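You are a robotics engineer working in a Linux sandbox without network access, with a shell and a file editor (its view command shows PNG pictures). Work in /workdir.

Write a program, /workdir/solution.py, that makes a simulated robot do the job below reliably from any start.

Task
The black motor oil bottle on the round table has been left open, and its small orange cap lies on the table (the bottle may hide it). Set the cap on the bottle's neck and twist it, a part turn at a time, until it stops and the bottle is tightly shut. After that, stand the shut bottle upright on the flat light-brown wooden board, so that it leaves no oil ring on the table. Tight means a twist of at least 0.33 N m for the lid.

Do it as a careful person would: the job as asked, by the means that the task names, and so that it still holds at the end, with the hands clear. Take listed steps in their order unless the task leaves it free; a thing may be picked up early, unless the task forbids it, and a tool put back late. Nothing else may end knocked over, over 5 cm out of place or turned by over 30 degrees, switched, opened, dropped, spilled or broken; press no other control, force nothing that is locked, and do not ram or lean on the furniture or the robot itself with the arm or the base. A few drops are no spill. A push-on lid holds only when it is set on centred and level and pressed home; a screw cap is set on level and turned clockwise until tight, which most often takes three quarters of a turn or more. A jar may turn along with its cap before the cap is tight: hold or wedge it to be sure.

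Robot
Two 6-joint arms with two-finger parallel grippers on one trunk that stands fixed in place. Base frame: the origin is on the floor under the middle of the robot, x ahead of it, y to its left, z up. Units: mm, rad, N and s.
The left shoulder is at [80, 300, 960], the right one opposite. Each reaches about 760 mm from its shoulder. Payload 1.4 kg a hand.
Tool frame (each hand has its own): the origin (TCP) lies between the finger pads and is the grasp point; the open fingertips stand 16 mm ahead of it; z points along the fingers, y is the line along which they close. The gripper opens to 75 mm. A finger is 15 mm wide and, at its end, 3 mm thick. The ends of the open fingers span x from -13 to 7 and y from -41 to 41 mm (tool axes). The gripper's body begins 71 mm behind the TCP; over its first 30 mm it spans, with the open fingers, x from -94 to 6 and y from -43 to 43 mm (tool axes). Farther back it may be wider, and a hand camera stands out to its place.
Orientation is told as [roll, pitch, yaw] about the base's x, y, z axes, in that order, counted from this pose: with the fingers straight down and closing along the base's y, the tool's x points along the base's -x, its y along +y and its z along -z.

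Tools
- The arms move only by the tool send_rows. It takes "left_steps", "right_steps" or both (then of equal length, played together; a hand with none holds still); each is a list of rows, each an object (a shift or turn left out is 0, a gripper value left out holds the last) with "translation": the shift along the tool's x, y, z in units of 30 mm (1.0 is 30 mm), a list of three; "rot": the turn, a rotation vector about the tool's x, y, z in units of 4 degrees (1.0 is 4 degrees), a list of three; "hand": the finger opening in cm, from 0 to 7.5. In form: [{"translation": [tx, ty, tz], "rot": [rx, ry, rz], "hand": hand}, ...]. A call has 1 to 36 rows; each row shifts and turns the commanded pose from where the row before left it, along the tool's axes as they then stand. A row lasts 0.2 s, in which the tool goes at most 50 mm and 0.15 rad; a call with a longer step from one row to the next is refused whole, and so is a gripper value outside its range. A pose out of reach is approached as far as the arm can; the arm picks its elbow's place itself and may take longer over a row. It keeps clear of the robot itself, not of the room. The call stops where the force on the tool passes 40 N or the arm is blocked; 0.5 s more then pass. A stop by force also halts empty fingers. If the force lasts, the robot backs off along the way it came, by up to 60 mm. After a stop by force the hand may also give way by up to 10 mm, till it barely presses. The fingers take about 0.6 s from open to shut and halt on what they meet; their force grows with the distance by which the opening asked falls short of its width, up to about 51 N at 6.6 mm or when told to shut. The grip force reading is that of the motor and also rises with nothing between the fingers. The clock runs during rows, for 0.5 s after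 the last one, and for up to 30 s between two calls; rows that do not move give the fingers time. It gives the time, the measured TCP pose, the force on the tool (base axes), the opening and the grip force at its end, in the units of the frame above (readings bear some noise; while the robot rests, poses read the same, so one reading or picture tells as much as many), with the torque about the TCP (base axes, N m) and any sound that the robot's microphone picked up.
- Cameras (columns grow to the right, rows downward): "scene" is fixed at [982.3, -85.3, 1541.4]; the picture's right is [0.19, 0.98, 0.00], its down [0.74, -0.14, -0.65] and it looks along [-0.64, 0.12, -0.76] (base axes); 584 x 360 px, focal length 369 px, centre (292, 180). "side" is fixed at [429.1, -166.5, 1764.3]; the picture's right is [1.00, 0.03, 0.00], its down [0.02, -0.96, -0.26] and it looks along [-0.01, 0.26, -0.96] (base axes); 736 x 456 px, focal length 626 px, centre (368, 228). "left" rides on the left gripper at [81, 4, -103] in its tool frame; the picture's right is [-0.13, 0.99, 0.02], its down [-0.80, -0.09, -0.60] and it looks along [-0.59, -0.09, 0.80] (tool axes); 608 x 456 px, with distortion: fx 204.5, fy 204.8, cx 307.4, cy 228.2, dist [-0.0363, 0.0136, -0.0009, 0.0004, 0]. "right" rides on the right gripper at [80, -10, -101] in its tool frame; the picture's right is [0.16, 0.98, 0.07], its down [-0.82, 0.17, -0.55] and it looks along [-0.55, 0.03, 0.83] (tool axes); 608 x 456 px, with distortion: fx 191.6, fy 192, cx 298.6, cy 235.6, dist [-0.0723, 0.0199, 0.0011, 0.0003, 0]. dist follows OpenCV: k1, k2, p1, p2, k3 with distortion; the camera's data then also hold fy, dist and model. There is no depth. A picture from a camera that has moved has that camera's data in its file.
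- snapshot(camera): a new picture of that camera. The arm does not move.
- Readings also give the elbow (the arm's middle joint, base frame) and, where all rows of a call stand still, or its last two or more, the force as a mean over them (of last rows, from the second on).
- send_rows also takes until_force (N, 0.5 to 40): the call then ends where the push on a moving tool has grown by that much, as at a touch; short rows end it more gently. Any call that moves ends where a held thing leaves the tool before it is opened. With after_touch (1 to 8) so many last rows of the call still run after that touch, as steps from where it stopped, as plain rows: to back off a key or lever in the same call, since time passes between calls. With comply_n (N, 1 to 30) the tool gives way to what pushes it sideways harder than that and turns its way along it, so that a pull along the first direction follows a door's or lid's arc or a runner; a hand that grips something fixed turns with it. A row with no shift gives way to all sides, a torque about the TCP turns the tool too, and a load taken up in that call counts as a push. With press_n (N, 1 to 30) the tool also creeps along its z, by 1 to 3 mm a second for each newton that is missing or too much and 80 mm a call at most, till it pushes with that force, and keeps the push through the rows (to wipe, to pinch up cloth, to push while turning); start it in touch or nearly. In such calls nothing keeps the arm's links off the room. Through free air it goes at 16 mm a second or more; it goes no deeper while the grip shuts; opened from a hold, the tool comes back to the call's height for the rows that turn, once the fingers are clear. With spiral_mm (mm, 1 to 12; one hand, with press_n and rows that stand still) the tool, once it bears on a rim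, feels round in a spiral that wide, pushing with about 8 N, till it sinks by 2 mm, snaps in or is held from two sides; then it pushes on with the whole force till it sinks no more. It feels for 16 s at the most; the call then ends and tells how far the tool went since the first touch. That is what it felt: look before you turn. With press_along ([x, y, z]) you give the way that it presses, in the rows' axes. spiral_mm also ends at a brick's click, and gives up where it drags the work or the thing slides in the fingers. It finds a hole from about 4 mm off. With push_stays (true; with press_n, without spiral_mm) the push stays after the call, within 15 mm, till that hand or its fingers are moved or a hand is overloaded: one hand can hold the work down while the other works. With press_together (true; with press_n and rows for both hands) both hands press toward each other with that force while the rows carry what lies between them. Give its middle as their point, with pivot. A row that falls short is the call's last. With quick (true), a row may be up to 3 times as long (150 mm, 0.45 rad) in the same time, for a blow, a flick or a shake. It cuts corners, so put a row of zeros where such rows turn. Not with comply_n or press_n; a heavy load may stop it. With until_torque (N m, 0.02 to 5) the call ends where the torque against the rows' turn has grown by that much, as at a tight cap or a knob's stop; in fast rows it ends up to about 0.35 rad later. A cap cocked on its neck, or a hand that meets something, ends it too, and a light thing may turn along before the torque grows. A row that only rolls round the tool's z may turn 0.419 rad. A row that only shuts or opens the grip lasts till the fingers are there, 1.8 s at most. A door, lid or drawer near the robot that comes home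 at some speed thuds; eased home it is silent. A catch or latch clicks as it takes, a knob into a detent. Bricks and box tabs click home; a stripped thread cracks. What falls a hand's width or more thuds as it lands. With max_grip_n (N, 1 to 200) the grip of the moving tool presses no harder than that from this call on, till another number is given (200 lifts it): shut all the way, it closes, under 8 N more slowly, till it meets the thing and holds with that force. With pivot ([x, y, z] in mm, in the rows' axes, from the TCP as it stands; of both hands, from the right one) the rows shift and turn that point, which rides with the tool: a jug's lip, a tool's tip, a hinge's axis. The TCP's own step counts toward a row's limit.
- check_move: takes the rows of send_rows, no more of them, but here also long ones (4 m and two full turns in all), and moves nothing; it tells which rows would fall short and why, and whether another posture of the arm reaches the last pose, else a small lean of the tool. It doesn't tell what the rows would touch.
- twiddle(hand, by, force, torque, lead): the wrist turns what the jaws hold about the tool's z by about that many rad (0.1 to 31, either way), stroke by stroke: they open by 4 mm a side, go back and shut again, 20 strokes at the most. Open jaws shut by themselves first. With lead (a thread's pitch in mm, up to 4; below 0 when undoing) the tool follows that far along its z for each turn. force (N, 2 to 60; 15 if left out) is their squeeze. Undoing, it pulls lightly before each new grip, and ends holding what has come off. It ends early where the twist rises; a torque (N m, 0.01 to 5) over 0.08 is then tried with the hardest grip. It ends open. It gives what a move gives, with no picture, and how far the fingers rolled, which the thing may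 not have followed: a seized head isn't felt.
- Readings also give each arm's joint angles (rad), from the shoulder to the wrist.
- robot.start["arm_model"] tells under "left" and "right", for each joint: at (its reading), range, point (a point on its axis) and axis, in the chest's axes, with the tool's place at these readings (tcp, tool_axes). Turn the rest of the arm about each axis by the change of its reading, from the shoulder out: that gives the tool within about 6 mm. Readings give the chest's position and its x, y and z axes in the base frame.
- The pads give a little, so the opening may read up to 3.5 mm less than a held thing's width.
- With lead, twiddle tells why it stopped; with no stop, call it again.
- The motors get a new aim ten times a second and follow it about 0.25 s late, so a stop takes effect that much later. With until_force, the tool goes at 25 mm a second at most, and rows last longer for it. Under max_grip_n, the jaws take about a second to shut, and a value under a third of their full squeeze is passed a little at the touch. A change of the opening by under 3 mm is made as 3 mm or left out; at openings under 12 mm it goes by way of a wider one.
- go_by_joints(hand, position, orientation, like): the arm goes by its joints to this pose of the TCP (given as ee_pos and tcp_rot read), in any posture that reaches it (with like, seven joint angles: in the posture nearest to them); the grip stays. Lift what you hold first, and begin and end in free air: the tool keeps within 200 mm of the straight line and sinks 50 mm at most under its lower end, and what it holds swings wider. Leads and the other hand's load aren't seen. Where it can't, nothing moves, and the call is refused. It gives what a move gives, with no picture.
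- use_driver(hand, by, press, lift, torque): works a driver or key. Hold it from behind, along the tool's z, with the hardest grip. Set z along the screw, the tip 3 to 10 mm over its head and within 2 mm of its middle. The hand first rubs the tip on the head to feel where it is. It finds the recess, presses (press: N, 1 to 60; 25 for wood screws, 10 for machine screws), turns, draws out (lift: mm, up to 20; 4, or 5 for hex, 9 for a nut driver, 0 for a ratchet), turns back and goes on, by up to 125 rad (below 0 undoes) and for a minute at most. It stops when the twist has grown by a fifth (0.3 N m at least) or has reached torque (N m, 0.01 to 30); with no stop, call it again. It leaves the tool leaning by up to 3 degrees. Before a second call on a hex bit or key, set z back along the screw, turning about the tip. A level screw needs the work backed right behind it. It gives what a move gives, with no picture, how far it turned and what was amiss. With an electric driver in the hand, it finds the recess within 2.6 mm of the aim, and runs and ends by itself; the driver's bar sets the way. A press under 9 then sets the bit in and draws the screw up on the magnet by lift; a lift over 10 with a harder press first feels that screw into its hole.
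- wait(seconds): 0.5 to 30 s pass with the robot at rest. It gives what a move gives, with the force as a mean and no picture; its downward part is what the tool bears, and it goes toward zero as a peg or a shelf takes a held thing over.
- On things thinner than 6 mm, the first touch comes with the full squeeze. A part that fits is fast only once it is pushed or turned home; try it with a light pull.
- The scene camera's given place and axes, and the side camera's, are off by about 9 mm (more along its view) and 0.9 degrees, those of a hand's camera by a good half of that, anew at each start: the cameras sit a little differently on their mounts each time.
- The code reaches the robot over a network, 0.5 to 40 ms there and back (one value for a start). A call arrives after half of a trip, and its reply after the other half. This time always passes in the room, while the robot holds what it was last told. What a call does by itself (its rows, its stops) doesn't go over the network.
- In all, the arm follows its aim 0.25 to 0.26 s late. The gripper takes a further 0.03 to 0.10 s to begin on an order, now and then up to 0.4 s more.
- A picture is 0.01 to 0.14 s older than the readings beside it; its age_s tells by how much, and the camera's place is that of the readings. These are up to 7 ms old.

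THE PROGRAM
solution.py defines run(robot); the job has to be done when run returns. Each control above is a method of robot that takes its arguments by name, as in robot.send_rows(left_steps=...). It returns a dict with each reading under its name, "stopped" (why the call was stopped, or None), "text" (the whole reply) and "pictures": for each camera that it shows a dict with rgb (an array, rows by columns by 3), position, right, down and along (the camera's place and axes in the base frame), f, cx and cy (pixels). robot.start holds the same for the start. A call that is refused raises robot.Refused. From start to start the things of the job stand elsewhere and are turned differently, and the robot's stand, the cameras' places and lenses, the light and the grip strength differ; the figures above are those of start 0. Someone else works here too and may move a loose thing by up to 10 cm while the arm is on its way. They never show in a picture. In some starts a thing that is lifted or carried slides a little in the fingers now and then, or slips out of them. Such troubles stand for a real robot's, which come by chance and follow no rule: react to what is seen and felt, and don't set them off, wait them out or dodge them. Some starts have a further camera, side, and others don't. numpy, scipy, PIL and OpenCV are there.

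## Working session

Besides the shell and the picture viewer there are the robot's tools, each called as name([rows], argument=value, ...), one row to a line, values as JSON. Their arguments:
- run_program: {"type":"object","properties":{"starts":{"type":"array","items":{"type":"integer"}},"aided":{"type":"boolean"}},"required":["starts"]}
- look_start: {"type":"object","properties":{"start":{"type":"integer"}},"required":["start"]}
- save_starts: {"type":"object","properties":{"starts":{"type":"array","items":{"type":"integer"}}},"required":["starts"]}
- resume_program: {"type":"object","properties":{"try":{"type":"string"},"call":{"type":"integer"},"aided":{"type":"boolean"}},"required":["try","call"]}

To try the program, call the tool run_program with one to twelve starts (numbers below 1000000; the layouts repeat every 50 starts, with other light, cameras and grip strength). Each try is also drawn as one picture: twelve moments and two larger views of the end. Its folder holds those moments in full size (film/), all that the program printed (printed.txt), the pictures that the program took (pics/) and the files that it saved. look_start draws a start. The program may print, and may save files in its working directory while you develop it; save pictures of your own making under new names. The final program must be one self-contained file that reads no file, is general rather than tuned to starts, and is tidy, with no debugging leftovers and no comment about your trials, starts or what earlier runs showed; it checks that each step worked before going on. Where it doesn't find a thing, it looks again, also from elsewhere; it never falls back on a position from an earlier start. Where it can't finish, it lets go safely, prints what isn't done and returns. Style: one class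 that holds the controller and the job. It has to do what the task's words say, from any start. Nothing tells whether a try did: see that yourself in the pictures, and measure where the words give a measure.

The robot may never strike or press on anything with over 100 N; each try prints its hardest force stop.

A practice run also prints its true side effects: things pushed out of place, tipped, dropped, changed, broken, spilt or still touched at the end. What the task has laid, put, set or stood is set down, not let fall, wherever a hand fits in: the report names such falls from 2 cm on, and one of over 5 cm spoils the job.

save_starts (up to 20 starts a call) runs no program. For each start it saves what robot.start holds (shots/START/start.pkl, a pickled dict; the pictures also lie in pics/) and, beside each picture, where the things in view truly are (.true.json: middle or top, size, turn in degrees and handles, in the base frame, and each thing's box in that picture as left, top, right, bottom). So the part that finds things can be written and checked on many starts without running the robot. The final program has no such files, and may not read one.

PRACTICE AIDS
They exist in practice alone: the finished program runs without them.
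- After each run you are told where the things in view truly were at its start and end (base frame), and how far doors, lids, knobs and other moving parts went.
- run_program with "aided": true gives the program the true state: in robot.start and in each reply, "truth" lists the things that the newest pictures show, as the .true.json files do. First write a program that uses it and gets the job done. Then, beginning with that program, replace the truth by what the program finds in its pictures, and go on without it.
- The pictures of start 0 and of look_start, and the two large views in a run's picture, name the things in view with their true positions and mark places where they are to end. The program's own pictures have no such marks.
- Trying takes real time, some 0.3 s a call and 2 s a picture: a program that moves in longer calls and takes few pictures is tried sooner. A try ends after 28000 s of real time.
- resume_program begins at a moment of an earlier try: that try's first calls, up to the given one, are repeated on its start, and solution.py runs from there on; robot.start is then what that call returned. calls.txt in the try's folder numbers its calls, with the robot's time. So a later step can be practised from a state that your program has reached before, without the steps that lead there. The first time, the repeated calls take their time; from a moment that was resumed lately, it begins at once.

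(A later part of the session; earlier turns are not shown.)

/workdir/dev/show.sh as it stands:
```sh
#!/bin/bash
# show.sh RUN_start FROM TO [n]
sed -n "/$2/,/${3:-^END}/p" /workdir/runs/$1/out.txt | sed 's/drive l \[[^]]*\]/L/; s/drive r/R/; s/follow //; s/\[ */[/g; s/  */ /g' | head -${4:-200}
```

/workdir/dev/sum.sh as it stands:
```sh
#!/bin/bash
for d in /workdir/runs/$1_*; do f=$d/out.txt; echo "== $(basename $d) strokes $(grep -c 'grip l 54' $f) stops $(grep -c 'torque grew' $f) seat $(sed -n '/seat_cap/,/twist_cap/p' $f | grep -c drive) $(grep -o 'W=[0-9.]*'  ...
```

```bash
cd /workdir/dev; ./show.sh 024_start9 take_bottle twist_cap 170 | grep -v 'find [tb][ao][ba]' | cut -c1-125
```

```text
#12 t=16 take_bottle
 13 L d[0.2 0.4 1.5] 
 14 R [557 -3 906] d[1.3 -1.2 2.4] 
 15 ri bottle 0.68 bottle@[551 73 843]y95t0 e[0 -1 -5]-1 
 16 R [556 17 891] d[-1.6 -0.4 -6. ] 
 17 ri bottle 0.68 bottle@[551 73 843]y95t0 e[0 -1 -5]-1 
 18 R [552 66 856] d[0.4 0.3 1.4] 
 19 grip r 52 -> 61.9 g=56.4
 19 choose_spot 0 [520 30 726] 30
#19 t=44 carry_bottle [520 30 726]
 20 L d[0.5 -0.8 1.6] 
 21 R [552 66 883] d[-0.1 0.4 -7.6] bottle@[549 74 857]y94t1 e[2 -2 -2]+0 W=5.0
 24 look_at_load bottle@[549 74 857]y94t1 e[1 -2 -5]+0
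 !25 stopped in row 3 (right hand): the held thing left the tool; the commanded pose is now the measured one
 !27 stopped (right hand): the held thing left the tool; the commanded pose is now the measured one
Trouble: the right arm stopped in row 3 (right hand): the held thing left the tool; the commanded pose is now the measured on
#27 t=53 free_hands
 28 grip l 75 -> 75.0 g=0.1
 28 L d[0.5 -0.8 1.5] 
 29 grip r 75 -> 75.0 g=0.0
 30 R [558 -3 966] d[-0.2 -1.2 0.6] 
#30 t=59 survey
 31 L d[0.8 -0.2 2.7] 
 32 R [350 -290 1025] d[-0.7 1.1 0.1] 
 37 L d[1.4 1.4 -1.1] 
 38 R [420 -200 1025] d[1.1 -1.6 -0.6] 
 40 find bottle True [0.92, 0.97, 0.97, 0.99, 0.87, 0.82] bottle@[563 75 843]y98t0 e[1 -1 -6]-0
 40 find cap True [0.89, 0.89, 0.72, 0.58] cap@[647 127 742]y-43t0 e[3 -1 -6]
#40 t=73 take_bottle
 41 R [350 -290 1025] d[-1. 0. -0.] 
 42 L d[1.7 1.3 -1.3] 
 43 le bottle 0.82 bottle@[563 75 843]y98t0 e[1 0 -4]-0 
 44 L d[3.2 0. -2.1] 
 45 le bottle 0.83 bottle@[563 75 843]y98t0 e[1 0 -3]-0 
 46 L d[3.2 1.1 1.1] 
 47 grip l 52 -> 61.9 g=56.3
 47 choose_spot 1 [540 20 728] 30
#47 t=100 carry_bottle [540 20 728]
 48 R [350 -290 1025] d[-0.1 -0.2 -2.8] 
 49 L d[3.1 1.3 -1.7] bottle@[567 73 887]y97t1 e[2 4 1]+1 W=6.0
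 52 look_at_load bottle@[567 73 887]y97t1 e[1 0 -3]+0
 53 L d[4.5 0.3 1.9] bottle@[569 76 894]y97t1 e[2 0 -3]+0 W=6.3
 55 L d[3. 1.5 9.3] bottle@[544 20 902]y-150t2 e[-1 1 -3]+1 W=6.3
#55 t=119 lower_bottle [540 20 728]
 58 look_at_load bottle@[544 20 902]y-150t2 e[2 -1 -1]+1
 59 L d[4.4 -0.3 10.4] bottle@[545 22 850]y-150t2 e[0 -2 -2]+1 W=6.3
 60 L d[1.4 3.4 1.4] bottle@[540 27 843]y-149t0 e[1 -3 -2]-0
#60 t=125 release_bottle
 61 R [350 -290 1025] d[-0.1 -0.4 -1.8] 
 62 grip l 75 -> 74.9 g=0.0
 63 L d[2.6 0.8 -1.4] 
 64 le bottle 0.87 bottle@[541 27 843]y-149t0 e[0 -1 1]-1 
#64 t=131 take_bottle
 66 L d[1.4 0.2 -1.8] 
 67 R [475 -13 912] d[-0.7 -0.9 -0.5] 
 68 ri bottle 0.87 bottle@[541 27 843]y-149t0 e[1 -1 0]-1 
 69 R [494 -1 896] d[-0.9 -1.1 0.4] 
 70 ri bottle 0.87 bottle@[541 27 843]y-149t0 e[1 -1 0]-1 
 71 R [537 23 861] d[-1.1 1. -0.3] 
 72 grip r 52 -> 61.9 g=56.5
 72 choose_spot 0 [530 20 729] 50
#72 t=155 carry_bottle [530 20 729]
 73 L d[1.5 -0.5 -1.9] 
 !74 stopped in row 9 (right hand): the held thing left the tool; the commanded pose is now the measured one
Trouble: the right arm stopped in row 9 (right hand): the held thing left the tool; the commanded pose is now the measured on
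#76 t=162 free_hands
 77 grip l 75 -> 74.9 g=0.1
 77 L d[1.4 -0.1 -2. ] 
 78 grip r 75 -> 75.0 g=0.1
 79 R [483 -7 984] d[-0.7 1.8 -1.4] 
#79 t=167 survey
 80 L d[1.4 -0.1 -2. ] 
 81 R [350 -290 1025] d[-2.3 2.9 1.9] 
 86 L d[0.7 1.1 -4. ] 
 87 R [420 -200 1025] d[-1.9 2.5 -1.1] 
 89 find bottle True [0.82, 0.76, 0.91, 0.83, 0.64, 0.89] bottle@[536 23 843]y-149t0 e[1 -1 -3]+1
 89 find cap True [0.84, 0.92, 0.76, 0.66] cap@[647 127 742]y-43t0 e[2 1 -3]
#89 t=181 take_bottle
 90 L d[2.2 -0.4 -3.1] 
 91 R [473 -18 908] d[-1. -1. -0.2] 
 92 ri bottle 0.81 bottle@[536 23 843]y-149t0 e[1 -1 -2]+1 
 93 R [490 -7 894] d[0.2 -1.2 -1.8] 
 94 ri bottle 0.85 bottle@[536 23 843]y-149t0 e[1 0 -2]+1 
 95 R [532 19 860] d[0.2 -2. 0.4] 
 96 grip r 52 -> 61.9 g=55.9
 96 choose_spot 0 [530 20 729] 50
#96 t=210 carry_bottle [530 20 729]
 97 L d[2.3 -0.4 -3. ] 
 98 R [533 18 885] d[2.4 -0.8 5.4] bottle@[538 22 866]y-148t1 e[3 -2 5]-0 W=6.3
 101 look_at_load bottle@[538 22 866]y-148t1 e[1 -1 -1]-1
 102 R [534 17 891] d[0.7 1.8 4.9] bottle@[538 24 872]y-148t1 e[1 -1 -1]-0 W=5.8
 103 R [528 15 891] d[1. 1.8 6.7] bottle@[530 24 875]y-129t2 e[2 -2 -2]-1 W=5.8
#103 t=218 lower_bottle [530 20 729]
 106 look_at_load bottle@[530 24 875]y-129t2 e[1 -2 -2]-0
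 107 R [528 15 864] d[1.1 1.3 10.5] bottle@[532 22 852]y-130t1 e[0 0 -3]+0 W=5.8
 108 R [528 15 866] d[-1.8 -0.6 -1.6] bottle@[528 21 843]y-130t1 e[0 -2 -4]-0
#108 t=223 take_cap
 109 grip l 54 -> 54.0 g=0.1
 110 L d[2.6 1.2 -3. ] 
 111 le cap 0.78 cap@[647 127 742]y-43t0 e[2 0 -1] 
 112 L d[1.1 1.6 -0. ] 
 113 le cap 0.82 cap@[647 127 742]y-43t0 e[2 1 -1] 
 114 L d[0.4 2.3 0.2] 
 115 grip l 25 -> 34.6 g=21.4
 116 L d[0.4 3. -9.3] cap@[615 139 802]y-42t1 e[1 2 0]
 116 choose_spot 0 [526 18 730] 50
#116 t=242 seat_cap
 117 L d[2.2 2.9 -2.5] Mz=-0.01,0.03 mouth[3.6 -0.1 22.5]ax[0.1 -0.7] cap@[530 20 985]y-30t1 e[2 3 0]
 118 le cap 0.94 cap@[530 20 985]y-30t1 e[1 2 0] mouth[1.7 -0.3 22.4]ax[-0.3 -0.5]
 118 le bottle 0.78 bottle@[528 21 843]y-130t1 e[1 0 -1]+0 mouth[-0.4 -0.6 19.2]ax[-0.1 -0.3]
 119 L d[0.6 1. -5.2] Mz=0.02,0.0 mouth[1. 0.5 19.8]ax[0.5 -0.6] cap@[531 22 985]y-75t2 e[0 1 0]
 120 le cap 0.83 cap@[531 22 985]y-75t2 e[1 2 1] mouth[2.4 0.3 20.9]ax[1.5 1.7]
 120 le bottle 0.79 bottle@[528 21 843]y-130t1 e[1 -1 -1]-0 mouth[1.6 0.8 20.7]ax[1.3 1.7]
 121 L d[1.7 0.9 -3.8] Mz=-0.02,-0.05 mouth[-3.2 -0.8 6.3]ax[-5.7 -0.4] cap@[528 16 971]y-56t6 e[1 2 0]
 122 le cap 0.95 cap@[528 16 971]y-56t6 e[1 0 -1] mouth[-4.5 -1.2 4.9]ax[-5.6 -2.8]
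 122 le bottle 0.72 bottle@[528 21 843]y-130t1 e[0 -1 -1]+0 mouth[-3.5 -1.5 5. ]ax[-5.4 -2.9]
 123 L d[1.7 0.4 0.6] Mz=0.0,-0.03 mouth[-2.6 -3.1 -1.3]ax[-5.8 0.3] cap@[529 16 965]y-55t6 e[1 0 -1] W=5.8
 124 L d[4.8 -8.5 1. ] Mz=0.06,0.02 mouth[-1.8 -2.8 -0.8]ax[-5.2 1.7] cap@[529 17 965]y-56t5 e[1 0 -1] W=5.8
 125 L d[-8.1 -0.5 -0.4] Mz=0.05,0.16 mouth[0.2 -3.1 -2.6]ax[-4.8 -1.3] cap@[531 17 965]y-56t5 e[2 0 -3] W=5.8
 126 L d[5.4 -12. 1.2] Mz=0.03,-0.16 mouth[0.9 -2. -0.5]ax[-5.1 1.9] cap@[530 19 965]y-56t5 e[1 0 -1] W=5.8
 127 L d[-10.4 1.1 0. ] Mz=-0.05,0.03 mouth[1.5 -2.9 -2.3]ax[-4.5 -1.3] cap@[532 17 965]y-56t5 e[2 1 -3] W=5.8
 128 L d[5.5 -14.3 1. ] Mz=0.1,-0.04 mouth[1. -1.8 -0.6]ax[-4.8 2.2] cap@[530 19 965]y-57t5 e[1 1 -1] W=5.8
 129 L d[-12.7 0.1 -0.2] Mz=0.0,0.11 mouth[1.7 -3.4 -2.5]ax[-4.5 -1.4] cap@[533 15 965]y-57t5 e[2 3 -3] W=5.8
 130 L d[-0.9 -2.5 5.4] Mz=0.0,-0.1 mouth[-1.1 -4.6 -0.6]ax[0.5 0.8] cap@[533 16 966]y-57t1 e[1 0 -2] W=5.8
 131 L d[-0.1 -0.1 -7.2] Mz=0.01,-0.07 mouth[-0.3 -0.2 12.8]ax[1. -0.7] cap@[531 18 979]y-56t2 e[1 1 -1]
 132 L d[1. 1. -9.3] Mz=-0.01,-0.03 mouth[-3.6 -0.1 0.7]ax[-5.6 -0.7] cap@[528 16 966]y-56t6 e[1 0 0]
 133 le cap 0.95 cap@[528 16 966]y-56t6 e[1 1 0] mouth[-2.9 0.3 1.6]ax[-5.9 -0.7]
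 133 le bottle 0.65 bottle@[529 20 843]y-131t1 e[0 -1 0]+0 mouth[-3.1 0.7 0.3]ax[-5.8 -0.4]
 134 L d[0.4 1.7 -0.5] Mz=0.1,0.01 mouth[-2.4 -1.1 -2.4]ax[-6. 0.1] cap@[529 16 964]y-56t6 e[2 0 -1] W=5.8
 135 L d[3.2 -7.1 0.4] Mz=0.09,-0.09 mouth[-1.5 -0.9 -1.4]ax[-5.3 1.4] cap@[529 16 965]y-56t5 e[2 1 -1] W=5.8
 136 L d[-8.8 -0. -0.3] Mz=0.09,-0.03 mouth[-0. -3. -2.5]ax[-5. -1.1] cap@[532 16 964]y-57t5 e[1 1 -1] W=5.8
 137 L d[3.8 -10.6 0.1] Mz=0.05,-0.05 mouth[1.4 -1.3 -1.8]ax[-5. 1.7] cap@[530 19 965]y-57t4 e[1 1 -1] W=5.8
 138 L d[-10.3 2.3 -0.9] Mz=0.02,-0.05 mouth[2.6 -1.2 -3.1]ax[-5. -1.3] cap@[531 17 964]y-57t5 e[3 3 -2] W=5.8
 139 L d[4. -12.4 0.1] Mz=0.02,0.0 mouth[1.6 0.2 -1.5]ax[-4.8 2.3] cap@[529 20 965]y-57t4 e[1 2 -1] W=5.8
 140 L d[-15.1 3.2 -1.4] Mz=-0.22,0.2 mouth[2.6 0.5 -3.8]ax[-4.4 -1.8] cap@[530 18 963]y-57t5 e[3 2 -1] W=5.8
 141 L d[-1.8 -1.4 -4.7] Mz=-0.06,-0.09 mouth[0.4 0.8 -10.7]ax[0.1 -0.2] cap@[530 19 956]y-57t2 e[1 1 -1] W=5.8
 142 L d[-2.1 -1.2 -1.5] Mz=0.01,-0.05 mouth[-0.1 0.3 -17.2]ax[0.7 0. ] cap@[530 20 950]y-57t0 e[1 0 -2] W=5.8
 143 le cap 0.89 cap@[530 20 950]y-57t0 e[2 2 -1] mouth[1.8 0.4 -16.5]ax[0.6 0.7]
 144 L d[-0.3 -0.2 -0.2] Mz=-0.04,-0.06 mouth[1.5 0.1 -16.6]ax[0.6 1.2] cap@[529 20 950]y-57t0 e[3 1 -1] W=5.8
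 145 L d[-0.4 -0.1 -0.7] Mz=0.13,0.06 mouth[1.6 0.4 -17.2]ax[0.9 0.6] cap@[530 19 950]y-77t1 e[2 2 -2] W=5.8
 146 L d[-0.2 -0. 0.8] Mz=0.01,-0.09 mouth[1.3 0.3 -16.5]ax[1. 0.9] cap@[530 19 950]y-77t1 e[2 2 -1]
 147 grip l 54 -> 53.6 g=0.2
 148 L d[1.5 1.8 -3.4] Mz=0.03,-0.04 mouth[0. 0. -18.]ax[-0. -0.] cap@[530 19 950]y-77t1 e[1 0 -3]
 149 le cap 0.98 cap@[530 19 950]y-77t1 e[1 2 0] mouth[0.1 0. -16.1]ax[-0.1 0.2]
 149 le bottle 0.70 bottle@[529 20 843]y-130t1 e[1 0 0]-1 mouth[-0.1 0. -15.6]ax[-0. 0.1]
#149 t=317 twist_cap
```

run_program(starts=[17,20,22,23,24,25,26,27,28,29,30,31], aided=true)

```text
start 17: the program ran to its end; ended at 318 s after 148 calls; force stops 0; side effects: none; picture: runs/025_start17/film.png
truly, at the start (base frame, mm): motor oil bottle middle [464.0, 234.0, 844.0], turned 60.0 degrees; teak step middle [566.0, 3.0, 745.0], turned 48.0 degrees; lid middle [572.0, 172.0, 744.0], turned -69.0 degrees; rag bundle middle [638.0, 409.0, 816.0]; trash bag roll middle [667.0, 315.0, 810.0], turned -81.0 degrees; rag box middle [655.0, 363.0, 797.0], turned -82.0 degrees; red caulk gun rod middle [704.0, 135.0, 763.0], slid to -0.0 (shut 0.0, open 160.0)
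truly, at the end (base frame, mm): motor oil bottle middle [572.0, 2.0, 869.0], turned 49.0 degrees; teak step middle [566.0, 3.0, 745.0], turned 48.0 degrees; lid middle [572.0, 2.0, 973.0], turned 15.0 degrees; rag bundle middle [638.0, 409.0, 816.0]; trash bag roll middle [667.0, 315.0, 810.0], turned -81.0 degrees; rag box middle [655.0, 363.0, 797.0], turned -82.0 degrees
truly, parts that move: red caulk gun rod slides from 0 (shut) to 160 (open) mm: -0 at the start, -0 to 0.3 on the way, 0.3 at the end; red caulk gun trigger turns from 0 (shut) to 24 (open) degrees: -0 at the start, -0 to -0 on the way, -0 at the end

start 20: the program ran to its end; ended at 325 s after 151 calls; force stops 0; side effects: none; picture: runs/025_start20/film.png
truly, at the start (base frame, mm): motor oil bottle middle [500.0, 8.0, 841.0], turned 63.0 degrees; teak step middle [579.0, -130.0, 742.0], turned 42.0 degrees; rag bundle middle [696.0, 266.0, 813.0]; rag box middle [706.0, 218.0, 790.0], turned -88.0 degrees; lid middle [599.0, 59.0, 741.0], turned -24.0 degrees; trash bag roll middle [713.0, 172.0, 803.0], turned -87.0 degrees; chuck key middle [749.0, -162.0, 738.0], turned 152.0 degrees; service leaflet middle [778.0, -267.0, 730.0], its own corners [[708.0, -167.0, 730.0], [661.0, -299.0, 730.0], [849.0, -366.0, 730.0], [896.0, -235.0, 730.0]], 100% lying open; red caulk gun trigger middle [769.0, -126.0, 760.0], turned to -0.0 degrees (shut 0.0, open 24.0)
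truly, at the end (base frame, mm): motor oil bottle middle [580.0, -133.0, 866.0], turned 42.0 degrees; teak step middle [579.0, -130.0, 742.0], turned 42.0 degrees; lid middle [580.0, -133.0, 970.0], turned 60.0 degrees; rag bundle middle [696.0, 266.0, 813.0]
truly, parts that move: red caulk gun trigger turns from 0 (shut) to 24 (open) degrees: -0 at the start, -0 to -0 on the way, -0 at the end; red caulk gun rod slides from 0 (shut) to 160 (open) mm: -0 at the start, -0 to -0 on the way, -0 at the end

start 22: the program ran to its end; ended at 360 s after 163 calls; force stops 0; side effects: none; picture: runs/025_start22/film.png
truly, at the start (base frame, mm): motor oil bottle middle [493.0, 85.0, 847.0], turned 113.0 degrees; teak step middle [580.0, -55.0, 748.0], turned 46.0 degrees; rag bundle middle [669.0, 348.0, 818.0]; lid middle [593.0, 120.0, 746.0], turned -88.0 degrees; rag box middle [684.0, 301.0, 799.0], turned -84.0 degrees; trash bag roll middle [694.0, 253.0, 812.0], turned -84.0 degrees; red caulk gun rod middle [724.0, 71.0, 765.0], slid to -0.0 (shut 0.0, open 160.0); service leaflet middle [787.0, -178.0, 735.0], its own corners [[711.0, -83.0, 736.0], [672.0, -218.0, 736.0], [864.0, -273.0, 735.0], [903.0, -138.0, 735.0]], 100% lying open; chuck key middle [752.0, -75.0, 743.0], turned 156.0 degrees
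truly, at the end (base frame, mm): motor oil bottle middle [575.0, -57.0, 872.0], turned -134.0 degrees; teak step middle [580.0, -55.0, 748.0], turned 46.0 degrees; lid middle [575.0, -57.0, 976.0], turned -8.0 degrees; rag bundle middle [669.0, 348.0, 818.0]; rag box middle [684.0, 301.0, 799.0], turned -84.0 degrees; trash bag roll middle [694.0, 253.0, 812.0], turned -84.0 degrees
truly, parts that move: red caulk gun rod slides from 0 (shut) to 160 (open) mm: -0 at the start, -0 to 0.1 on the way, 0.1 at the end; red caulk gun trigger turns from 0 (shut) to 24 (open) degrees: -0 at the start, -0 to -0 on the way, -0 at the end

start 23: the program ran to its end; ended at 319 s after 146 calls; force stops 0; side effects: none; picture: runs/025_start23/film.png
truly, at the start (base frame, mm): motor oil bottle middle [412.0, 30.0, 837.0], turned -107.0 degrees; teak step middle [526.0, -106.0, 738.0], turned 41.0 degrees; rag bundle middle [654.0, 286.0, 809.0]; rag box middle [663.0, 238.0, 786.0], turned -89.0 degrees; trash bag roll middle [668.0, 191.0, 799.0], turned -89.0 degrees; lid middle [544.0, 63.0, 737.0], turned -16.0 degrees; service leaflet middle [720.0, -249.0, 726.0], its own corners [[653.0, -147.0, 726.0], [602.0, -277.0, 726.0], [788.0, -351.0, 726.0], [839.0, -220.0, 726.0]], 100% lying open; chuck key middle [694.0, -143.0, 734.0], turned 151.0 degrees; red caulk gun trigger middle [715.0, -108.0, 756.0], turned to -0.0 degrees (shut 0.0, open 24.0); red caulk gun rod middle [681.0, 5.0, 756.0], slid to -0.0 (shut 0.0, open 160.0); red caulk gun middle [793.0, -133.0, 756.0], turned -37.0 degrees
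truly, at the end (base frame, mm): motor oil bottle middle [528.0, -107.0, 862.0], turned -139.0 degrees; teak step middle [526.0, -106.0, 738.0], turned 41.0 degrees; lid middle [528.0, -107.0, 966.0], turned 66.0 degrees; rag bundle middle [654.0, 286.0, 809.0]; rag box middle [663.0, 238.0, 786.0], turned -89.0 degrees; trash bag roll middle [668.0, 191.0, 799.0], turned -89.0 degrees
truly, parts that move: red caulk gun trigger turns from 0 (shut) to 24 (open) degrees: -0 at the start, -0 to -0 on the way, -0 at the end; red caulk gun rod slides from 0 (shut) to 160 (open) mm: -0 at the start, -0 to 0.1 on the way, 0.1 at the end

start 24: the program ran to its end; ended at 477 s after 219 calls; force stops 0; side effects: none; picture: runs/025_start24/film.png
truly, at the start (base frame, mm): motor oil bottle middle [447.0, 126.0, 836.0], turned -22.0 degrees; teak step middle [564.0, -11.0, 737.0], turned 49.0 degrees; lid middle [555.0, 153.0, 735.0], turned 8.0 degrees; rag bundle middle [630.0, 395.0, 807.0]; trash bag roll middle [661.0, 301.0, 803.0], turned -81.0 degrees; rag box middle [648.0, 350.0, 790.0], turned -81.0 degrees; red caulk gun rod middle [701.0, 122.0, 754.0], slid to -0.0 (shut 0.0, open 160.0); service leaflet middle [777.0, -123.0, 724.0], its own corners [[695.0, -33.0, 725.0], [664.0, -169.0, 725.0], [859.0, -214.0, 724.0], [890.0, -78.0, 724.0]], 100% lying open
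truly, at the end (base frame, mm): motor oil bottle middle [558.0, -10.0, 861.0], turned 49.0 degrees; teak step middle [564.0, -11.0, 737.0], turned 49.0 degrees; lid middle [558.0, -10.0, 965.0], turned 91.0 degrees; rag bundle middle [630.0, 395.0, 807.0]; trash bag roll middle [661.0, 301.0, 803.0], turned -81.0 degrees; rag box middle [648.0, 350.0, 790.0], turned -81.0 degrees
truly, parts that move: red caulk gun rod slides from 0 (shut) to 160 (open) mm: -0 at the start, -0 to 0.1 on the way, 0.1 at the end; red caulk gun trigger turns from 0 (shut) to 24 (open) degrees: -0 at the start, -0 to -0 on the way, -0 at the end

start 25: the program ran to its end; ended at 352 s after 163 calls; force stops 0; side effects: none; picture: runs/025_start25/film.png
truly, at the start (base frame, mm): motor oil bottle middle [492.0, 173.0, 832.0], turned -54.0 degrees; teak step middle [556.0, -49.0, 733.0], turned 43.0 degrees; rag bundle middle [665.0, 349.0, 804.0]; lid middle [573.0, 118.0, 732.0], turned -29.0 degrees; rag box middle [677.0, 301.0, 781.0], turned -87.0 degrees; trash bag roll middle [684.0, 255.0, 794.0], turned -86.0 degrees; red caulk gun rod middle [706.0, 69.0, 751.0], slid to -0.0 (shut 0.0, open 160.0); service leaflet middle [758.0, -183.0, 721.0], its own corners [[685.0, -84.0, 721.0], [640.0, -217.0, 721.0], [830.0, -281.0, 721.0], [875.0, -148.0, 721.0]], 100% lying open; chuck key middle [726.0, -78.0, 729.0], turned 153.0 degrees
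truly, at the end (base frame, mm): motor oil bottle middle [551.0, -49.0, 857.0], turned 43.0 degrees; teak step middle [556.0, -49.0, 733.0], turned 43.0 degrees; lid middle [551.0, -49.0, 961.0], turned 53.0 degrees; rag bundle middle [665.0, 349.0, 804.0]; rag box middle [677.0, 301.0, 781.0], turned -87.0 degrees; trash bag roll middle [684.0, 255.0, 794.0], turned -86.0 degrees
truly, parts that move: red caulk gun rod slides from 0 (shut) to 160 (open) mm: -0 at the start, -0 to 0.2 on the way, 0.2 at the end; red caulk gun trigger turns from 0 (shut) to 24 (open) degrees: -0 at the start, -0 to -0 on the way, -0 at the end

start 26: the program ran to its end; ended at 318 s after 148 calls; force stops 0; side effects: none; picture: runs/025_start26/film.png
truly, at the start (base frame, mm): motor oil bottle middle [514.0, 98.0, 847.0], turned 3.0 degrees; teak step middle [599.0, -108.0, 748.0], turned 42.0 degrees; rag bundle middle [718.0, 286.0, 819.0]; lid middle [611.0, 82.0, 747.0], turned -40.0 degrees; rag box middle [729.0, 238.0, 798.0], turned -88.0 degrees; trash bag roll middle [735.0, 190.0, 811.0], turned -88.0 degrees; chuck key middle [768.0, -142.0, 744.0], turned 152.0 degrees; service leaflet middle [796.0, -247.0, 736.0], its own corners [[726.0, -147.0, 736.0], [678.0, -278.0, 736.0], [865.0, -348.0, 736.0], [914.0, -216.0, 736.0]], 100% lying open
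truly, at the end (base frame, mm): motor oil bottle middle [601.0, -111.0, 872.0], turned 41.0 degrees; teak step middle [599.0, -108.0, 748.0], turned 42.0 degrees; lid middle [601.0, -111.0, 976.0], turned 36.0 degrees; rag bundle middle [718.0, 286.0, 819.0]
truly, parts that move: red caulk gun rod slides from 0 (shut) to 160 (open) mm: -0 at the start, -0 to -0 on the way, -0 at the end; red caulk gun trigger turns from 0 (shut) to 24 (open) degrees: -0 at the start, -0 to -0 on the way, -0 at the end

start 27: the program ran to its end; ended at 325 s after 151 calls; force stops 0; side effects: none; picture: runs/025_start27/film.png
truly, at the start (base frame, mm): motor oil bottle middle [455.0, 101.0, 839.0], turned 40.0 degrees; teak step middle [579.0, -100.0, 740.0], turned 47.0 degrees; rag bundle middle [662.0, 303.0, 810.0]; rag box middle [679.0, 257.0, 792.0], turned -83.0 degrees; trash bag roll middle [689.0, 208.0, 806.0], turned -83.0 degrees; lid middle [595.0, 78.0, 738.0], turned -12.0 degrees; chuck key middle [751.0, -118.0, 735.0], turned 157.0 degrees; service leaflet middle [788.0, -220.0, 727.0], its own corners [[710.0, -127.0, 728.0], [673.0, -262.0, 728.0], [866.0, -314.0, 727.0], [903.0, -179.0, 727.0]], 100% lying open; red caulk gun rod middle [722.0, 28.0, 757.0], slid to -0.0 (shut 0.0, open 160.0)
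truly, at the end (base frame, mm): motor oil bottle middle [579.0, -101.0, 864.0], turned 47.0 degrees; teak step middle [579.0, -100.0, 740.0], turned 47.0 degrees; lid middle [579.0, -101.0, 968.0], turned 72.0 degrees; rag bundle middle [662.0, 303.0, 810.0]
truly, parts that move: red caulk gun rod slides from 0 (shut) to 160 (open) mm: -0 at the start, -0 to -0 on the way, 0 at the end; red caulk gun trigger turns from 0 (shut) to 24 (open) degrees: -0 at the start, -0 to -0 on the way, -0 at the end

start 28: the program ran to its end; ended at 362 s after 167 calls; force stops 0; side effects: none; picture: runs/025_start28/film.png
truly, at the start (base frame, mm): motor oil bottle middle [506.0, 49.0, 840.0], turned -31.0 degrees; teak step middle [609.0, -39.0, 741.0], turned 46.0 degrees; lid middle [600.0, 131.0, 740.0], turned -77.0 degrees; rag bundle middle [696.0, 364.0, 812.0]; rag box middle [711.0, 317.0, 791.0], turned -84.0 degrees; trash bag roll middle [721.0, 270.0, 804.0], turned -83.0 degrees; red caulk gun rod middle [752.0, 88.0, 759.0], slid to -0.0 (shut 0.0, open 160.0)
truly, at the end (base frame, mm): motor oil bottle middle [604.0, -41.0, 865.0], turned 45.0 degrees; teak step middle [609.0, -39.0, 741.0], turned 46.0 degrees; lid middle [604.0, -41.0, 969.0], turned 2.0 degrees; rag bundle middle [696.0, 364.0, 812.0]
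truly, parts that move: red caulk gun rod slides from 0 (shut) to 160 (open) mm: -0 at the start, -0 to -0 on the way, -0 at the end; red caulk gun trigger turns from 0 (shut) to 24 (open) degrees: -0 at the start, -0 to -0 on the way, -0 at the end

start 29: the program ran to its end; ended at 378 s after 174 calls; force stops 0; side effects: none; picture: runs/025_start29/film.png
truly, at the start (base frame, mm): motor oil bottle middle [440.0, 40.0, 845.0], turned -99.0 degrees; teak step middle [525.0, -64.0, 746.0], turned 46.0 degrees; rag bundle middle [619.0, 337.0, 817.0]; rag box middle [633.0, 290.0, 796.0], turned -84.0 degrees; trash bag roll middle [642.0, 243.0, 809.0], turned -84.0 degrees; lid middle [523.0, 109.0, 745.0], turned -43.0 degrees; service leaflet middle [732.0, -190.0, 734.0], its own corners [[656.0, -94.0, 734.0], [616.0, -228.0, 734.0], [808.0, -285.0, 734.0], [847.0, -151.0, 734.0]], 100% lying open; red caulk gun rod middle [670.0, 60.0, 764.0], slid to -0.0 (shut 0.0, open 160.0); chuck key middle [697.0, -86.0, 742.0], turned 156.0 degrees; red caulk gun trigger middle [714.0, -49.0, 764.0], turned to -0.0 degrees (shut 0.0, open 24.0)
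truly, at the end (base frame, mm): motor oil bottle middle [527.0, -64.0, 870.0], turned -134.0 degrees; teak step middle [525.0, -64.0, 746.0], turned 46.0 degrees; lid middle [527.0, -64.0, 974.0], turned 37.0 degrees; rag bundle middle [619.0, 337.0, 817.0]; rag box middle [633.0, 290.0, 796.0], turned -84.0 degrees; trash bag roll middle [642.0, 243.0, 809.0], turned -84.0 degrees
truly, parts that move: red caulk gun rod slides from 0 (shut) to 160 (open) mm: -0 at the start, -0 to -0 on the way, -0 at the end; red caulk gun trigger turns from 0 (shut) to 24 (open) degrees: -0 at the start, -0 to -0 on the way, -0 at the end

start 30: the program ran to its end; ended at 352 s after 161 calls; force stops 0; side effects: none; picture: runs/025_start30/film.png
truly, at the start (base frame, mm): motor oil bottle middle [459.0, 67.0, 848.0], turned -65.0 degrees; teak step middle [598.0, -63.0, 749.0], turned 48.0 degrees; rag bundle middle [673.0, 343.0, 820.0]; lid middle [584.0, 121.0, 748.0], turned -77.0 degrees; rag box middle [688.0, 296.0, 796.0], turned -82.0 degrees; trash bag roll middle [698.0, 252.0, 808.0], turned -82.0 degrees; red caulk gun rod middle [736.0, 68.0, 767.0], slid to -0.0 (shut 0.0, open 160.0)
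truly, at the end (base frame, mm): motor oil bottle middle [593.0, -66.0, 873.0], turned 48.0 degrees; teak step middle [598.0, -63.0, 749.0], turned 48.0 degrees; lid middle [593.0, -66.0, 977.0], turned 3.0 degrees; rag bundle middle [673.0, 343.0, 820.0]; rag box middle [688.0, 296.0, 796.0], turned -82.0 degrees; trash bag roll middle [698.0, 252.0, 808.0], turned -82.0 degrees
truly, parts that move: red caulk gun rod slides from 0 (shut) to 160 (open) mm: -0 at the start, -0 to -0 on the way, -0 at the end; red caulk gun trigger turns from 0 (shut) to 24 (open) degrees: -0 at the start, -0 to -0 on the way, -0 at the end

start 31: the program ran to its end; ended at 670 s after 298 calls; force stops 0; side effects: none; picture: runs/025_start31/film.png
truly, at the start (base frame, mm): motor oil bottle middle [472.0, 97.0, 847.0], turned 46.0 degrees; teak step middle [542.0, -87.0, 748.0], turned 40.0 degrees; rag bundle middle [676.0, 303.0, 819.0]; rag box middle [684.0, 255.0, 796.0], turned -90.0 degrees; lid middle [572.0, 76.0, 747.0], turned -52.0 degrees; trash bag roll middle [689.0, 209.0, 808.0], turned -90.0 degrees; service leaflet middle [735.0, -233.0, 736.0], its own corners [[669.0, -130.0, 736.0], [616.0, -260.0, 736.0], [801.0, -335.0, 736.0], [854.0, -206.0, 736.0]], 100% lying open; chuck key middle [710.0, -126.0, 744.0], turned 150.0 degrees; red caulk gun trigger middle [731.0, -92.0, 766.0], turned to -0.0 degrees (shut 0.0, open 24.0); red caulk gun rod middle [699.0, 22.0, 766.0], slid to -0.0 (shut 0.0, open 160.0)
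truly, at the end (base frame, mm): motor oil bottle middle [547.0, -84.0, 872.0], turned 41.0 degrees; teak step middle [542.0, -87.0, 748.0], turned 40.0 degrees; lid middle [547.0, -84.0, 976.0], turned 33.0 degrees; rag bundle middle [676.0, 303.0, 819.0]; rag box middle [684.0, 255.0, 796.0], turned -90.0 degrees
truly, parts that move: red caulk gun trigger turns from 0 (shut) to 24 (open) degrees: -0 at the start, -0 to -0 on the way, -0 at the end; red caulk gun rod slides from 0 (shut) to 160 (open) mm: -0 at the start, -0 to 0.3 on the way, 0.3 at the end
```

```bash
cd /workdir/dev; sed -i "s/|Error|!'/|Error'/" sum.sh; ./sum.sh 025 | grep -v '^The bottle'
```

```text
== 025_start17 strokes 9 stops 2 seat 14 W=6.6
END 317.9 bottle@[572 2 869]y49t0 e[8 -6 -2]-1 cap@[572 2 973]y15t0 e[8 -6 -1] board@[566 3 745]y48t0 e[7 -7 -3]+0 cpu 37
== 025_start20 strokes 9 stops 2 seat 16 W=6.4
END 324.6 bottle@[580 -133 866]y42t0 e[3 -3 -5]-1 cap@[580 -133 970]y60t0 e[3 -3 -1] board@[579 -130 742]y42t0 e[4 -4 -5]+0 cpu 38
== 025_start22 strokes 9 stops 2 seat 16 W=5.3
END 360.3 bottle@[575 -57 872]y-134t0 e[6 7 -1]+1 cap@[575 -57 976]y-8t0 e[6 7 1] board@[580 -55 748]y46t0 e[6 7 -2]+1 cpu 42
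== 025_start23 strokes 9 stops 2 seat 12 W=6.3
END 319.1 bottle@[528 -107 862]y-139t0 e[-9 4 -1]+0 cap@[528 -107 966]y66t0 e[-9 4 2] board@[526 -106 738]y41t0 e[-9 4 -1]-0 cpu 40
== 025_start24 strokes 9 stops 2 seat 14 W=5.3
Trouble: the right arm stopped in row 11 (right hand): the held thing left the tool; the commanded pose is now the measured one.
Trouble: the right arm stopped in row 13 (right hand): the held thing left the tool; the commanded pose is now the measured one.
END 476.7 bottle@[558 -10 861]y49t0 e[12 3 -1]-0 cap@[558 -10 965]y91t0 e[11 3 0] board@[564 -11 737]y49t0 e[11 2 -2]+0 cpu 74
== 025_start25 strokes 9 stops 2 seat 14 W=5.3
END 352.3 bottle@[551 -49 857]y43t0 e[6 1 2]+4 cap@[551 -49 961]y53t0 e[6 0 3] board@[556 -49 733]y43t0 e[6 -1 2]+1 cpu 40
== 025_start26 strokes 9 stops 2 seat 14 W=6.3
END 318.3 bottle@[601 -111 872]y41t0 e[0 2 0]-2 cap@[601 -111 976]y36t0 e[0 2 2] board@[599 -108 748]y42t0 e[0 1 -1]-0 cpu 36
== 025_start27 strokes 9 stops 2 seat 14 W=5.8
END 325.2 bottle@[579 -101 864]y47t0 e[13 -1 -5]-1 cap@[579 -101 968]y72t0 e[13 -1 -3] board@[579 -100 740]y47t0 e[16 -2 -6]-0 cpu 41
== 025_start28 strokes 9 stops 2 seat 14 W=5.7
END 361.7 bottle@[604 -41 865]y45t0 e[2 -1 -3]-0 cap@[604 -41 969]y2t0 e[2 -1 -1] board@[609 -39 741]y46t0 e[3 -3 -3]+0 cpu 40
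== 025_start29 strokes 9 stops 2 seat 16 W=5.9
Trouble: the right arm stopped in row 10 (right hand): the held thing left the tool; the commanded pose is now the measured one.
END 378.1 bottle@[527 -64 870]y-134t0 e[13 1 -2]+0 cap@[527 -64 974]y37t0 e[12 1 1] board@[525 -64 746]y46t0 e[14 1 -2]-0 cpu 56
== 025_start30 strokes 9 stops 2 seat 14 W=5.3
END 351.6 bottle@[593 -66 873]y48t0 e[6 3 -4]-1 cap@[593 -66 977]y3t0 e[7 3 -1] board@[598 -63 749]y48t0 e[6 2 -4]+0 cpu 39
== 025_start31 strokes 9 stops 2 seat 72 W=6.1
Trouble: the right arm stopped in row 10 (right hand): the held thing left the tool; the commanded pose is now the measured one.
Trouble: the right arm stopped in row 3 (right hand): the held thing left the tool; the commanded pose is now the measured one.
Trouble: the right arm stopped in row 10 (right hand): the held thing left the tool; the commanded pose is now the measured one.
Trouble: the cap does not go on the neck.
END 670.1 bottle@[547 -84 872]y41t0 e[6 2 -2]+1 cap@[547 -84 976]y33t0 e[6 2 -2] board@[542 -87 748]y40t0 e[7 0 -4]+0 cpu 97
```

```bash
cd /workdir/dev; ./show.sh 025_start31 seat_cap twist_cap 170 | grep -v 'find [tb][ao][ba]' | sed 's/Mz=[^ ]* //; s/W=.*//; s/cap@//; s/bottle@//; s/mouth/m/' | cut -c1-125
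```

```text
#115 t=258 seat_cap
 116 L d[6. 4.8 -5.9] m[7.9 0.4 19.1]ax[-0.1 -1.3] [438 3 985]y-40t1 e[9 3 0]
 117 le cap 0.95 [438 3 985]y-40t1 e[7 3 2] m[7.3 1.7 20.8]ax[-0.3 -1.5]
 117 le bottle 0.92 [435 -3 847]y40t0 e[6 2 0]+0 m[5.8 2.8 15. ]ax[-0.2 -1.5]
 118 L d[5.7 5.2 -7.7] m[7.7 0.7 17.5]ax[0.3 -1.1] [440 3 987]y-85t2 e[8 3 0]
 119 le cap 0.93 [440 3 987]y-85t2 e[8 4 1] m[9. 1.6 17.9]ax[0.4 -1.3]
 119 le bottle 0.81 [435 -3 847]y40t0 e[7 2 0]+0 m[7.6 3.1 17.8]ax[0.3 -1.3]
 120 L d[6.9 5.7 -3.1] m[4. 0.1 7. ]ax[-5.9 -0.5] [439 -2 975]y-65t5 e[7 3 2]
 121 le cap 0.96 [439 -2 975]y-65t5 e[6 2 2] m[2.8 -0.6 6.9]ax[-6.3 -0.7]
 121 le bottle 0.76 [435 -3 847]y40t0 e[7 1 0]+1 m[3.7 0.1 6.6]ax[-6.2 -0.7]
 122 L d[5. 5.5 3.2] m[3.4 -0.3 1.3]ax[-5.8 -0.2] [439 -3 971]y-65t5 e[7 2 0] 
 123 L d[6.5 -3.4 3.5] m[4.5 -0.1 1.5]ax[-5.2 1.2] [439 -3 971]y-65t4 e[7 3 0] 
 124 L d[-3.9 4.6 2.7] m[5.6 -3.1 0.6]ax[-4.8 -1.2] [442 -5 971]y-66t4 e[8 3 -1] 
 125 L d[10.6 -4.6 3.4] m[12. -0.9 1.5]ax[-5.4 1.8] [445 2 971]y-65t5 e[7 3 0] 
 126 L d[-1.5 8.5 2.9] m[12.2 -3.6 0.9]ax[-5.2 -1. ] [448 -1 971]y-65t4 e[7 3 0] 
 127 L d[11.2 -5. 3.3] m[14.1 0.9 1.5]ax[-5.5 1.7] [446 5 971]y-65t5 e[6 3 0] 
 128 L d[-0.1 8.8 3. ] m[15.6 -7.2 1. ]ax[-5.4 -1.2] [453 -1 971]y-65t5 e[7 2 0] 
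 129 L d[5.5 1.2 5.3] m[20.5 -10.4 -0.6]ax[0.4 0.5] [460 0 970]y-65t1 e[6 3 -1] 
 130 L d[6.8 1.2 14.8] m[21.3 -11.4 -1.1]ax[0.1 1.4] [461 0 970]y-65t1 e[6 3 -1] 
 131 le cap 0.94 [461 0 970]y-65t1 e[7 4 -1] m[22.7 -11.1 -0.8]ax[0.8 0.8]
 132 L d[5.6 5.5 -5.8] m[7.8 0.5 14.3]ax[0.3 -1.4] [441 0 983]y-65t2 e[8 4 1]
 133 L d[6.1 5.3 -5.7] m[3.1 0.6 4.4]ax[-5.6 -1.1] [437 -3 973]y-65t5 e[8 3 1]
 134 le cap 0.97 [437 -3 973]y-65t5 e[7 1 1] m[1.4 0.3 3.9]ax[-6.3 -1.2]
 134 le bottle 0.73 [435 -3 847]y40t0 e[7 0 0]+0 m[2.1 0.3 3.8]ax[-6.2 -1.2]
 135 L d[3.8 4.9 2.6] m[2.2 -0.1 0.7]ax[-6. -0.3] [437 -4 971]y-65t5 e[7 2 0] 
 136 L d[5.4 -4. 3. ] m[3.2 -0.1 1.1]ax[-4.9 0.9] [437 -3 971]y-65t4 e[8 2 0] 
 137 L d[-4.5 3.4 2.4] m[4.3 -3.6 0.2]ax[-4.4 -1.3] [441 -6 971]y-66t4 e[7 3 -1] 
 138 L d[7.2 -7.3 3.2] m[7.3 -0.3 1.4]ax[-4.8 1.6] [440 -1 971]y-66t4 e[8 3 0] 
 139 L d[-3.1 5.9 2.4] m[9.1 -5.2 0.3]ax[-4.5 -1. ] [446 -5 971]y-66t4 e[7 3 -1] 
 140 L d[8.9 -5.6 3.1] m[11.9 2.4 1.3]ax[-5.3 1.9] [443 4 971]y-65t5 e[6 3 0] 
 141 L d[-1.4 7.9 2.7] m[13.9 -7. 0.6]ax[-5. -1.] [451 -3 971]y-65t4 e[7 2 -1] 
 142 L d[2.7 1.1 4.9] m[16.4 -8.7 -1. ]ax[0.5 0.4] [455 -2 970]y-66t2 e[7 3 -1] 
 143 L d[6.2 5.5 -6.4] m[8.2 0.1 13.8]ax[0.1 -1.3] [443 1 983]y-65t2 e[7 2 1]
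 144 L d[4.9 5.9 -7.1] m[2.6 4.6 3. ]ax[-5.7 -1.1] [435 0 972]y-65t5 e[6 2 1]
 145 le cap 0.96 [435 0 972]y-65t5 e[7 2 2] m[3. 4.5 4.5]ax[-5.7 -1. ]
 145 le bottle 0.75 [436 -3 847]y40t0 e[6 0 1]+0 m[2.3 4.8 2.8]ax[-5.8 -0.6]
 146 L d[3.5 6.4 2.6] m[2.8 4.3 0.6]ax[-5.9 -0.2] [435 0 971]y-65t5 e[7 1 0] 
 147 L d[4.8 -2.6 3. ] m[3.7 4.3 1.1]ax[-5.3 0.9] [436 0 971]y-66t4 e[7 2 1] 
 148 L d[-4.2 4.2 2.3] m[5.2 -0.3 0.1]ax[-4.8 -0.7] [440 -3 971]y-66t4 e[8 2 0] 
 149 L d[9.1 -5.2 3.2] m[10.5 3. 1.4]ax[-5.6 1.9] [442 3 971]y-66t4 e[7 3 1] 
 150 L d[-1.6 6.8 2.3] m[11. -2.4 0.2]ax[-5.3 -0.8] [447 -1 971]y-66t4 e[7 2 0] 
 151 L d[9.9 -4.2 2.9] m[13.8 5.8 1.1]ax[-5.6 1.9] [442 8 971]y-65t5 e[7 2 1] 
 152 L d[-4. 10.8 2.6] m[13.8 3.3 -0.1]ax[-5.3 -1.1] [448 3 971]y-65t5 e[7 1 0] 
 153 L d[4.7 0.8 4.2] m[17.9 -3.1 -1.2]ax[-0.1 0.2] [453 3 970]y-66t1 e[7 3 -1] 
 154 L d[6.8 -1. 14.6] m[18.3 -3. -1.2]ax[-0. 2.3] [453 4 970]y-65t2 e[7 3 -1] 
 155 le cap 0.92 [453 4 970]y-65t2 e[8 4 -1] m[19.9 -2.6 -1.3]ax[0.6 1.8]
 156 L d[4.3 6. -0.2] m[7.1 1.9 19.8]ax[0.1 -0.2] [440 0 990]y-65t1 e[8 3 1]
 157 L d[5. 5.5 -5.6] m[2.5 -1.8 4.5]ax[-5.9 -0.9] [438 -7 973]y-65t6 e[8 3 2]
 158 le cap 0.97 [438 -7 973]y-65t6 e[7 2 2] m[1. -2.2 4.5]ax[-6.6 -0.8]
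 158 le bottle 0.76 [436 -4 847]y40t0 e[6 1 1]+0 m[1.3 -2.3 4.5]ax[-6.8 -0.7]
 159 L d[3.4 3.9 2.4] m[1.3 -3.1 0.4]ax[-6.2 -0.1] [439 -8 971]y-65t5 e[8 2 0] 
 160 L d[4.2 -4.5 2.8] m[2.1 -3.2 1. ]ax[-5.4 1.3] [439 -7 971]y-66t4 e[8 2 1] 
 161 L d[-4.1 3.2 2.1] m[4.6 -7.4 -0. ]ax[-4.9 -0.7] [444 -9 971]y-66t4 e[8 2 0] 
 162 L d[7.9 -5.9 2.6] m[9.1 -2.9 0.8]ax[-5.2 2.2] [444 -2 971]y-66t4 e[8 2 0] 
 163 L d[-2.5 6.5 2.2] m[10. -8.4 0.1]ax[-5. -0.6] [449 -6 971]y-66t4 e[8 1 0] 
 164 L d[9. -5.3 3. ] m[12.4 -0.3 1.3]ax[-5.7 2.2] [445 2 971]y-66t4 e[8 2 1] 
 165 L d[-0.8 8.8 2. ] m[14.9 -10.4 0. ]ax[-5.4 -0.8] [455 -5 971]y-66t4 e[7 2 0] 
 166 L d[2. 0.4 4.7] m[16.7 -12. -1.1]ax[0.1 0.8] [458 -5 970]y-66t2 e[7 3 -1] 
 167 L d[5.7 5.2 -5.2] m[7.9 0. 14.9]ax[-0.1 -0.6] [443 0 984]y-65t2 e[7 2 2]
Trouble: the cap does not go on the neck.
#167 t=383 free_hands
 168 L d[4.9 5.5 -4.8] [443 0 1020]y-65t2 e[7 2 1]
#168 t=385 survey
 169 L d[-2. 1. 0.4] [325 378 1016]y-51t9 e[1 3 1]
 174 L d[1.6 4.8 -2.2] [434 182 1013]y-47t15 e[5 3 1]
 176 choose_spot 0 [441 -4 732] 40
#176 t=397 seat_cap
 177 L d[6.1 4.6 -0.3] m[7.8 -0.3 24.8]ax[-0.2 -0.2] [443 -1 992]y-40t1 e[8 2 4]
 178 le cap 0.98 [443 -1 992]y-40t1 e[7 3 1] m[7.8 0. 22.4]ax[-0.6 -0.2]
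 178 le bottle 0.91 [436 -4 847]y40t0 e[6 1 1]-0 m[6.9 -2. 21.6]ax[-0.4 -0.3]
 179 L d[4.5 2.5 -2.4] m[5.2 -0.8 22.7]ax[-0.3 -0.4] [443 -2 987]y-85t0 e[5 3 7]
 180 le cap 0.87 [443 -2 987]y-85t0 e[7 3 3] m[6.6 -1.7 18.5]ax[0.6 1.4]
 180 le bottle 0.81 [436 -4 847]y40t0 e[7 1 2]-0 m[6.2 -1. 18.2]ax[0.6 1.4]
 181 L d[4.7 4.7 -4.8] m[1.7 1.1 5.3]ax[-6.1 -1. ] [437 -4 973]y-66t7 e[7 2 4]
 182 le cap 0.91 [437 -4 973]y-66t7 e[7 1 1] m[0.9 -0.5 2.8]ax[-6.8 -0.3]
 182 le bottle 0.78 [436 -4 847]y40t0 e[6 0 1]+0 m[2.3 -0.6 2.8]ax[-6.6 -0.6]
 183 L d[3.7 4.2 2.9] m[1.6 -0.9 1. ]ax[-6. -0.5] [437 -5 972]y-65t6 e[7 1 0] 
 184 L d[5.4 -4.7 3.2] m[2.9 -0.5 1.2]ax[-5.4 1. ] [438 -4 971]y-66t6 e[7 1 1] 
 185 L d[-6.2 3.8 2.3] m[3.1 -2.1 0.3]ax[-4.7 -1.5] [439 -5 971]y-66t5 e[7 1 0] 
 186 L d[7. -8.6 3.8] m[6.5 -1.3 1.9]ax[-5.2 2. ] [441 -3 971]y-66t5 e[7 2 2] 
 187 L d[-4.2 6.2 2.5] m[8.2 -4.3 0.4]ax[-4.7 -1.6] [444 -5 971]y-66t5 e[8 2 1] 
 188 L d[9.3 -8.6 3.5] m[10.6 0. 1.5]ax[-5.7 1.9] [443 1 971]y-66t6 e[7 2 2] 
 189 L d[-3.5 7.6 2.7] m[11.8 -5.9 0.6]ax[-5.1 -1.6] [449 -3 971]y-66t6 e[7 1 1] 
 190 L d[2.9 1.1 4.9] m[14.6 -7.7 -1. ]ax[0.3 0.1] [452 -2 970]y-66t1 e[7 2 0] 
 191 L d[4.3 0.5 14.2] m[15.3 -9.1 -1.6]ax[0.1 1.2] [454 -2 970]y-66t1 e[6 1 -1] 
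 192 le cap 0.97 [454 -2 970]y-66t1 e[7 3 -1] m[16.9 -7.5 -1.5]ax[1. -1.1]
 193 L d[5.3 3.1 -4.5] m[6.1 -0.4 15.4]ax[0.1 -1.1] [441 -3 985]y-65t1 e[7 3 2]
 194 L d[4.8 3.7 -5.8] m[1.1 0.6 4.3]ax[-5.7 -1.4] [435 -6 973]y-66t6 e[8 2 2]
 195 le cap 0.93 [435 -6 973]y-66t6 e[7 1 2] m[-0.4 -0.3 4.1]ax[-6.5 -1.6]
 195 le bottle 0.75 [436 -4 847]y40t0 e[7 -1 2]+0 m[-0.5 0.3 3.9]ax[-6.5 -1.6]
 196 L d[2.6 2.6 -0.2] m[-0.1 -0.9 -2.2]ax[-6.1 -1. ] [436 -7 968]y-66t6 e[7 1 1] 
 197 L d[3.7 -5.6 0.5] m[1. -0.1 -1.5]ax[-5.4 0.5] [436 -6 968]y-66t5 e[7 2 2] 
 198 L d[-8.2 3.4 -0.2] m[1.3 -0.8 -2.3]ax[-4.6 -2.2] [437 -7 968]y-66t5 e[8 2 1] 
 199 L d[2.5 -9.4 -0.6] m[2.1 1.7 -2.7]ax[-4.4 0.7] [435 -4 967]y-67t4 e[8 2 2] 
 200 L d[-10.2 6.3 -5. ] m[3.2 0.5 -7.1]ax[-3.7 -2.9] [437 -6 963]y-67t4 e[9 3 1] 
 201 L d[-2.1 -0.8 -9.3] m[1. 1.6 -15.4]ax[0.6 -2.3] [436 -4 954]y-67t0 e[7 2 2] 
 202 L d[-1. -1. -0.3] m[1.1 1. -16.4]ax[1.2 -0.5] [437 -4 954]y-67t0 e[7 1 1] 
 203 le cap 0.77 [437 -4 954]y-67t0 e[9 1 0] m[2.8 -1.3 -17.6]ax[0.2 2.8]
 204 L d[0.1 -0.3 -0.1] m[2.6 -1.3 -17.7]ax[0.6 2.1] [437 -4 954]y-67t1 e[9 1 0] 
 205 L d[-1.1 -0.5 -0.5] m[1. -0.9 -18.1]ax[1.3 1.6] [437 -4 954]y-84t1 e[8 0 -1] 
 206 L d[1.5 1.3 0.5] m[3. -0.3 -17.6]ax[1.5 0.7] [437 -4 954]y-84t1 e[9 2 0]
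 207 grip l 54 -> 54.3 g=0.1
 208 L d[4.6 3.4 -6.4] m[0. 0. -18.]ax[0. -0.] [437 -4 954]y-84t0 e[6 0 0]
 209 le cap 0.97 [437 -4 954]y-84t0 e[7 2 2] m[0.1 0.1 -15.5]ax[0. 0.2]
 209 le bottle 0.89 [436 -4 847]y39t0 e[7 1 2]+1 m[-0. 0.1 -15.4]ax[-0.1 0.1]
#209 t=473 twist_cap
```

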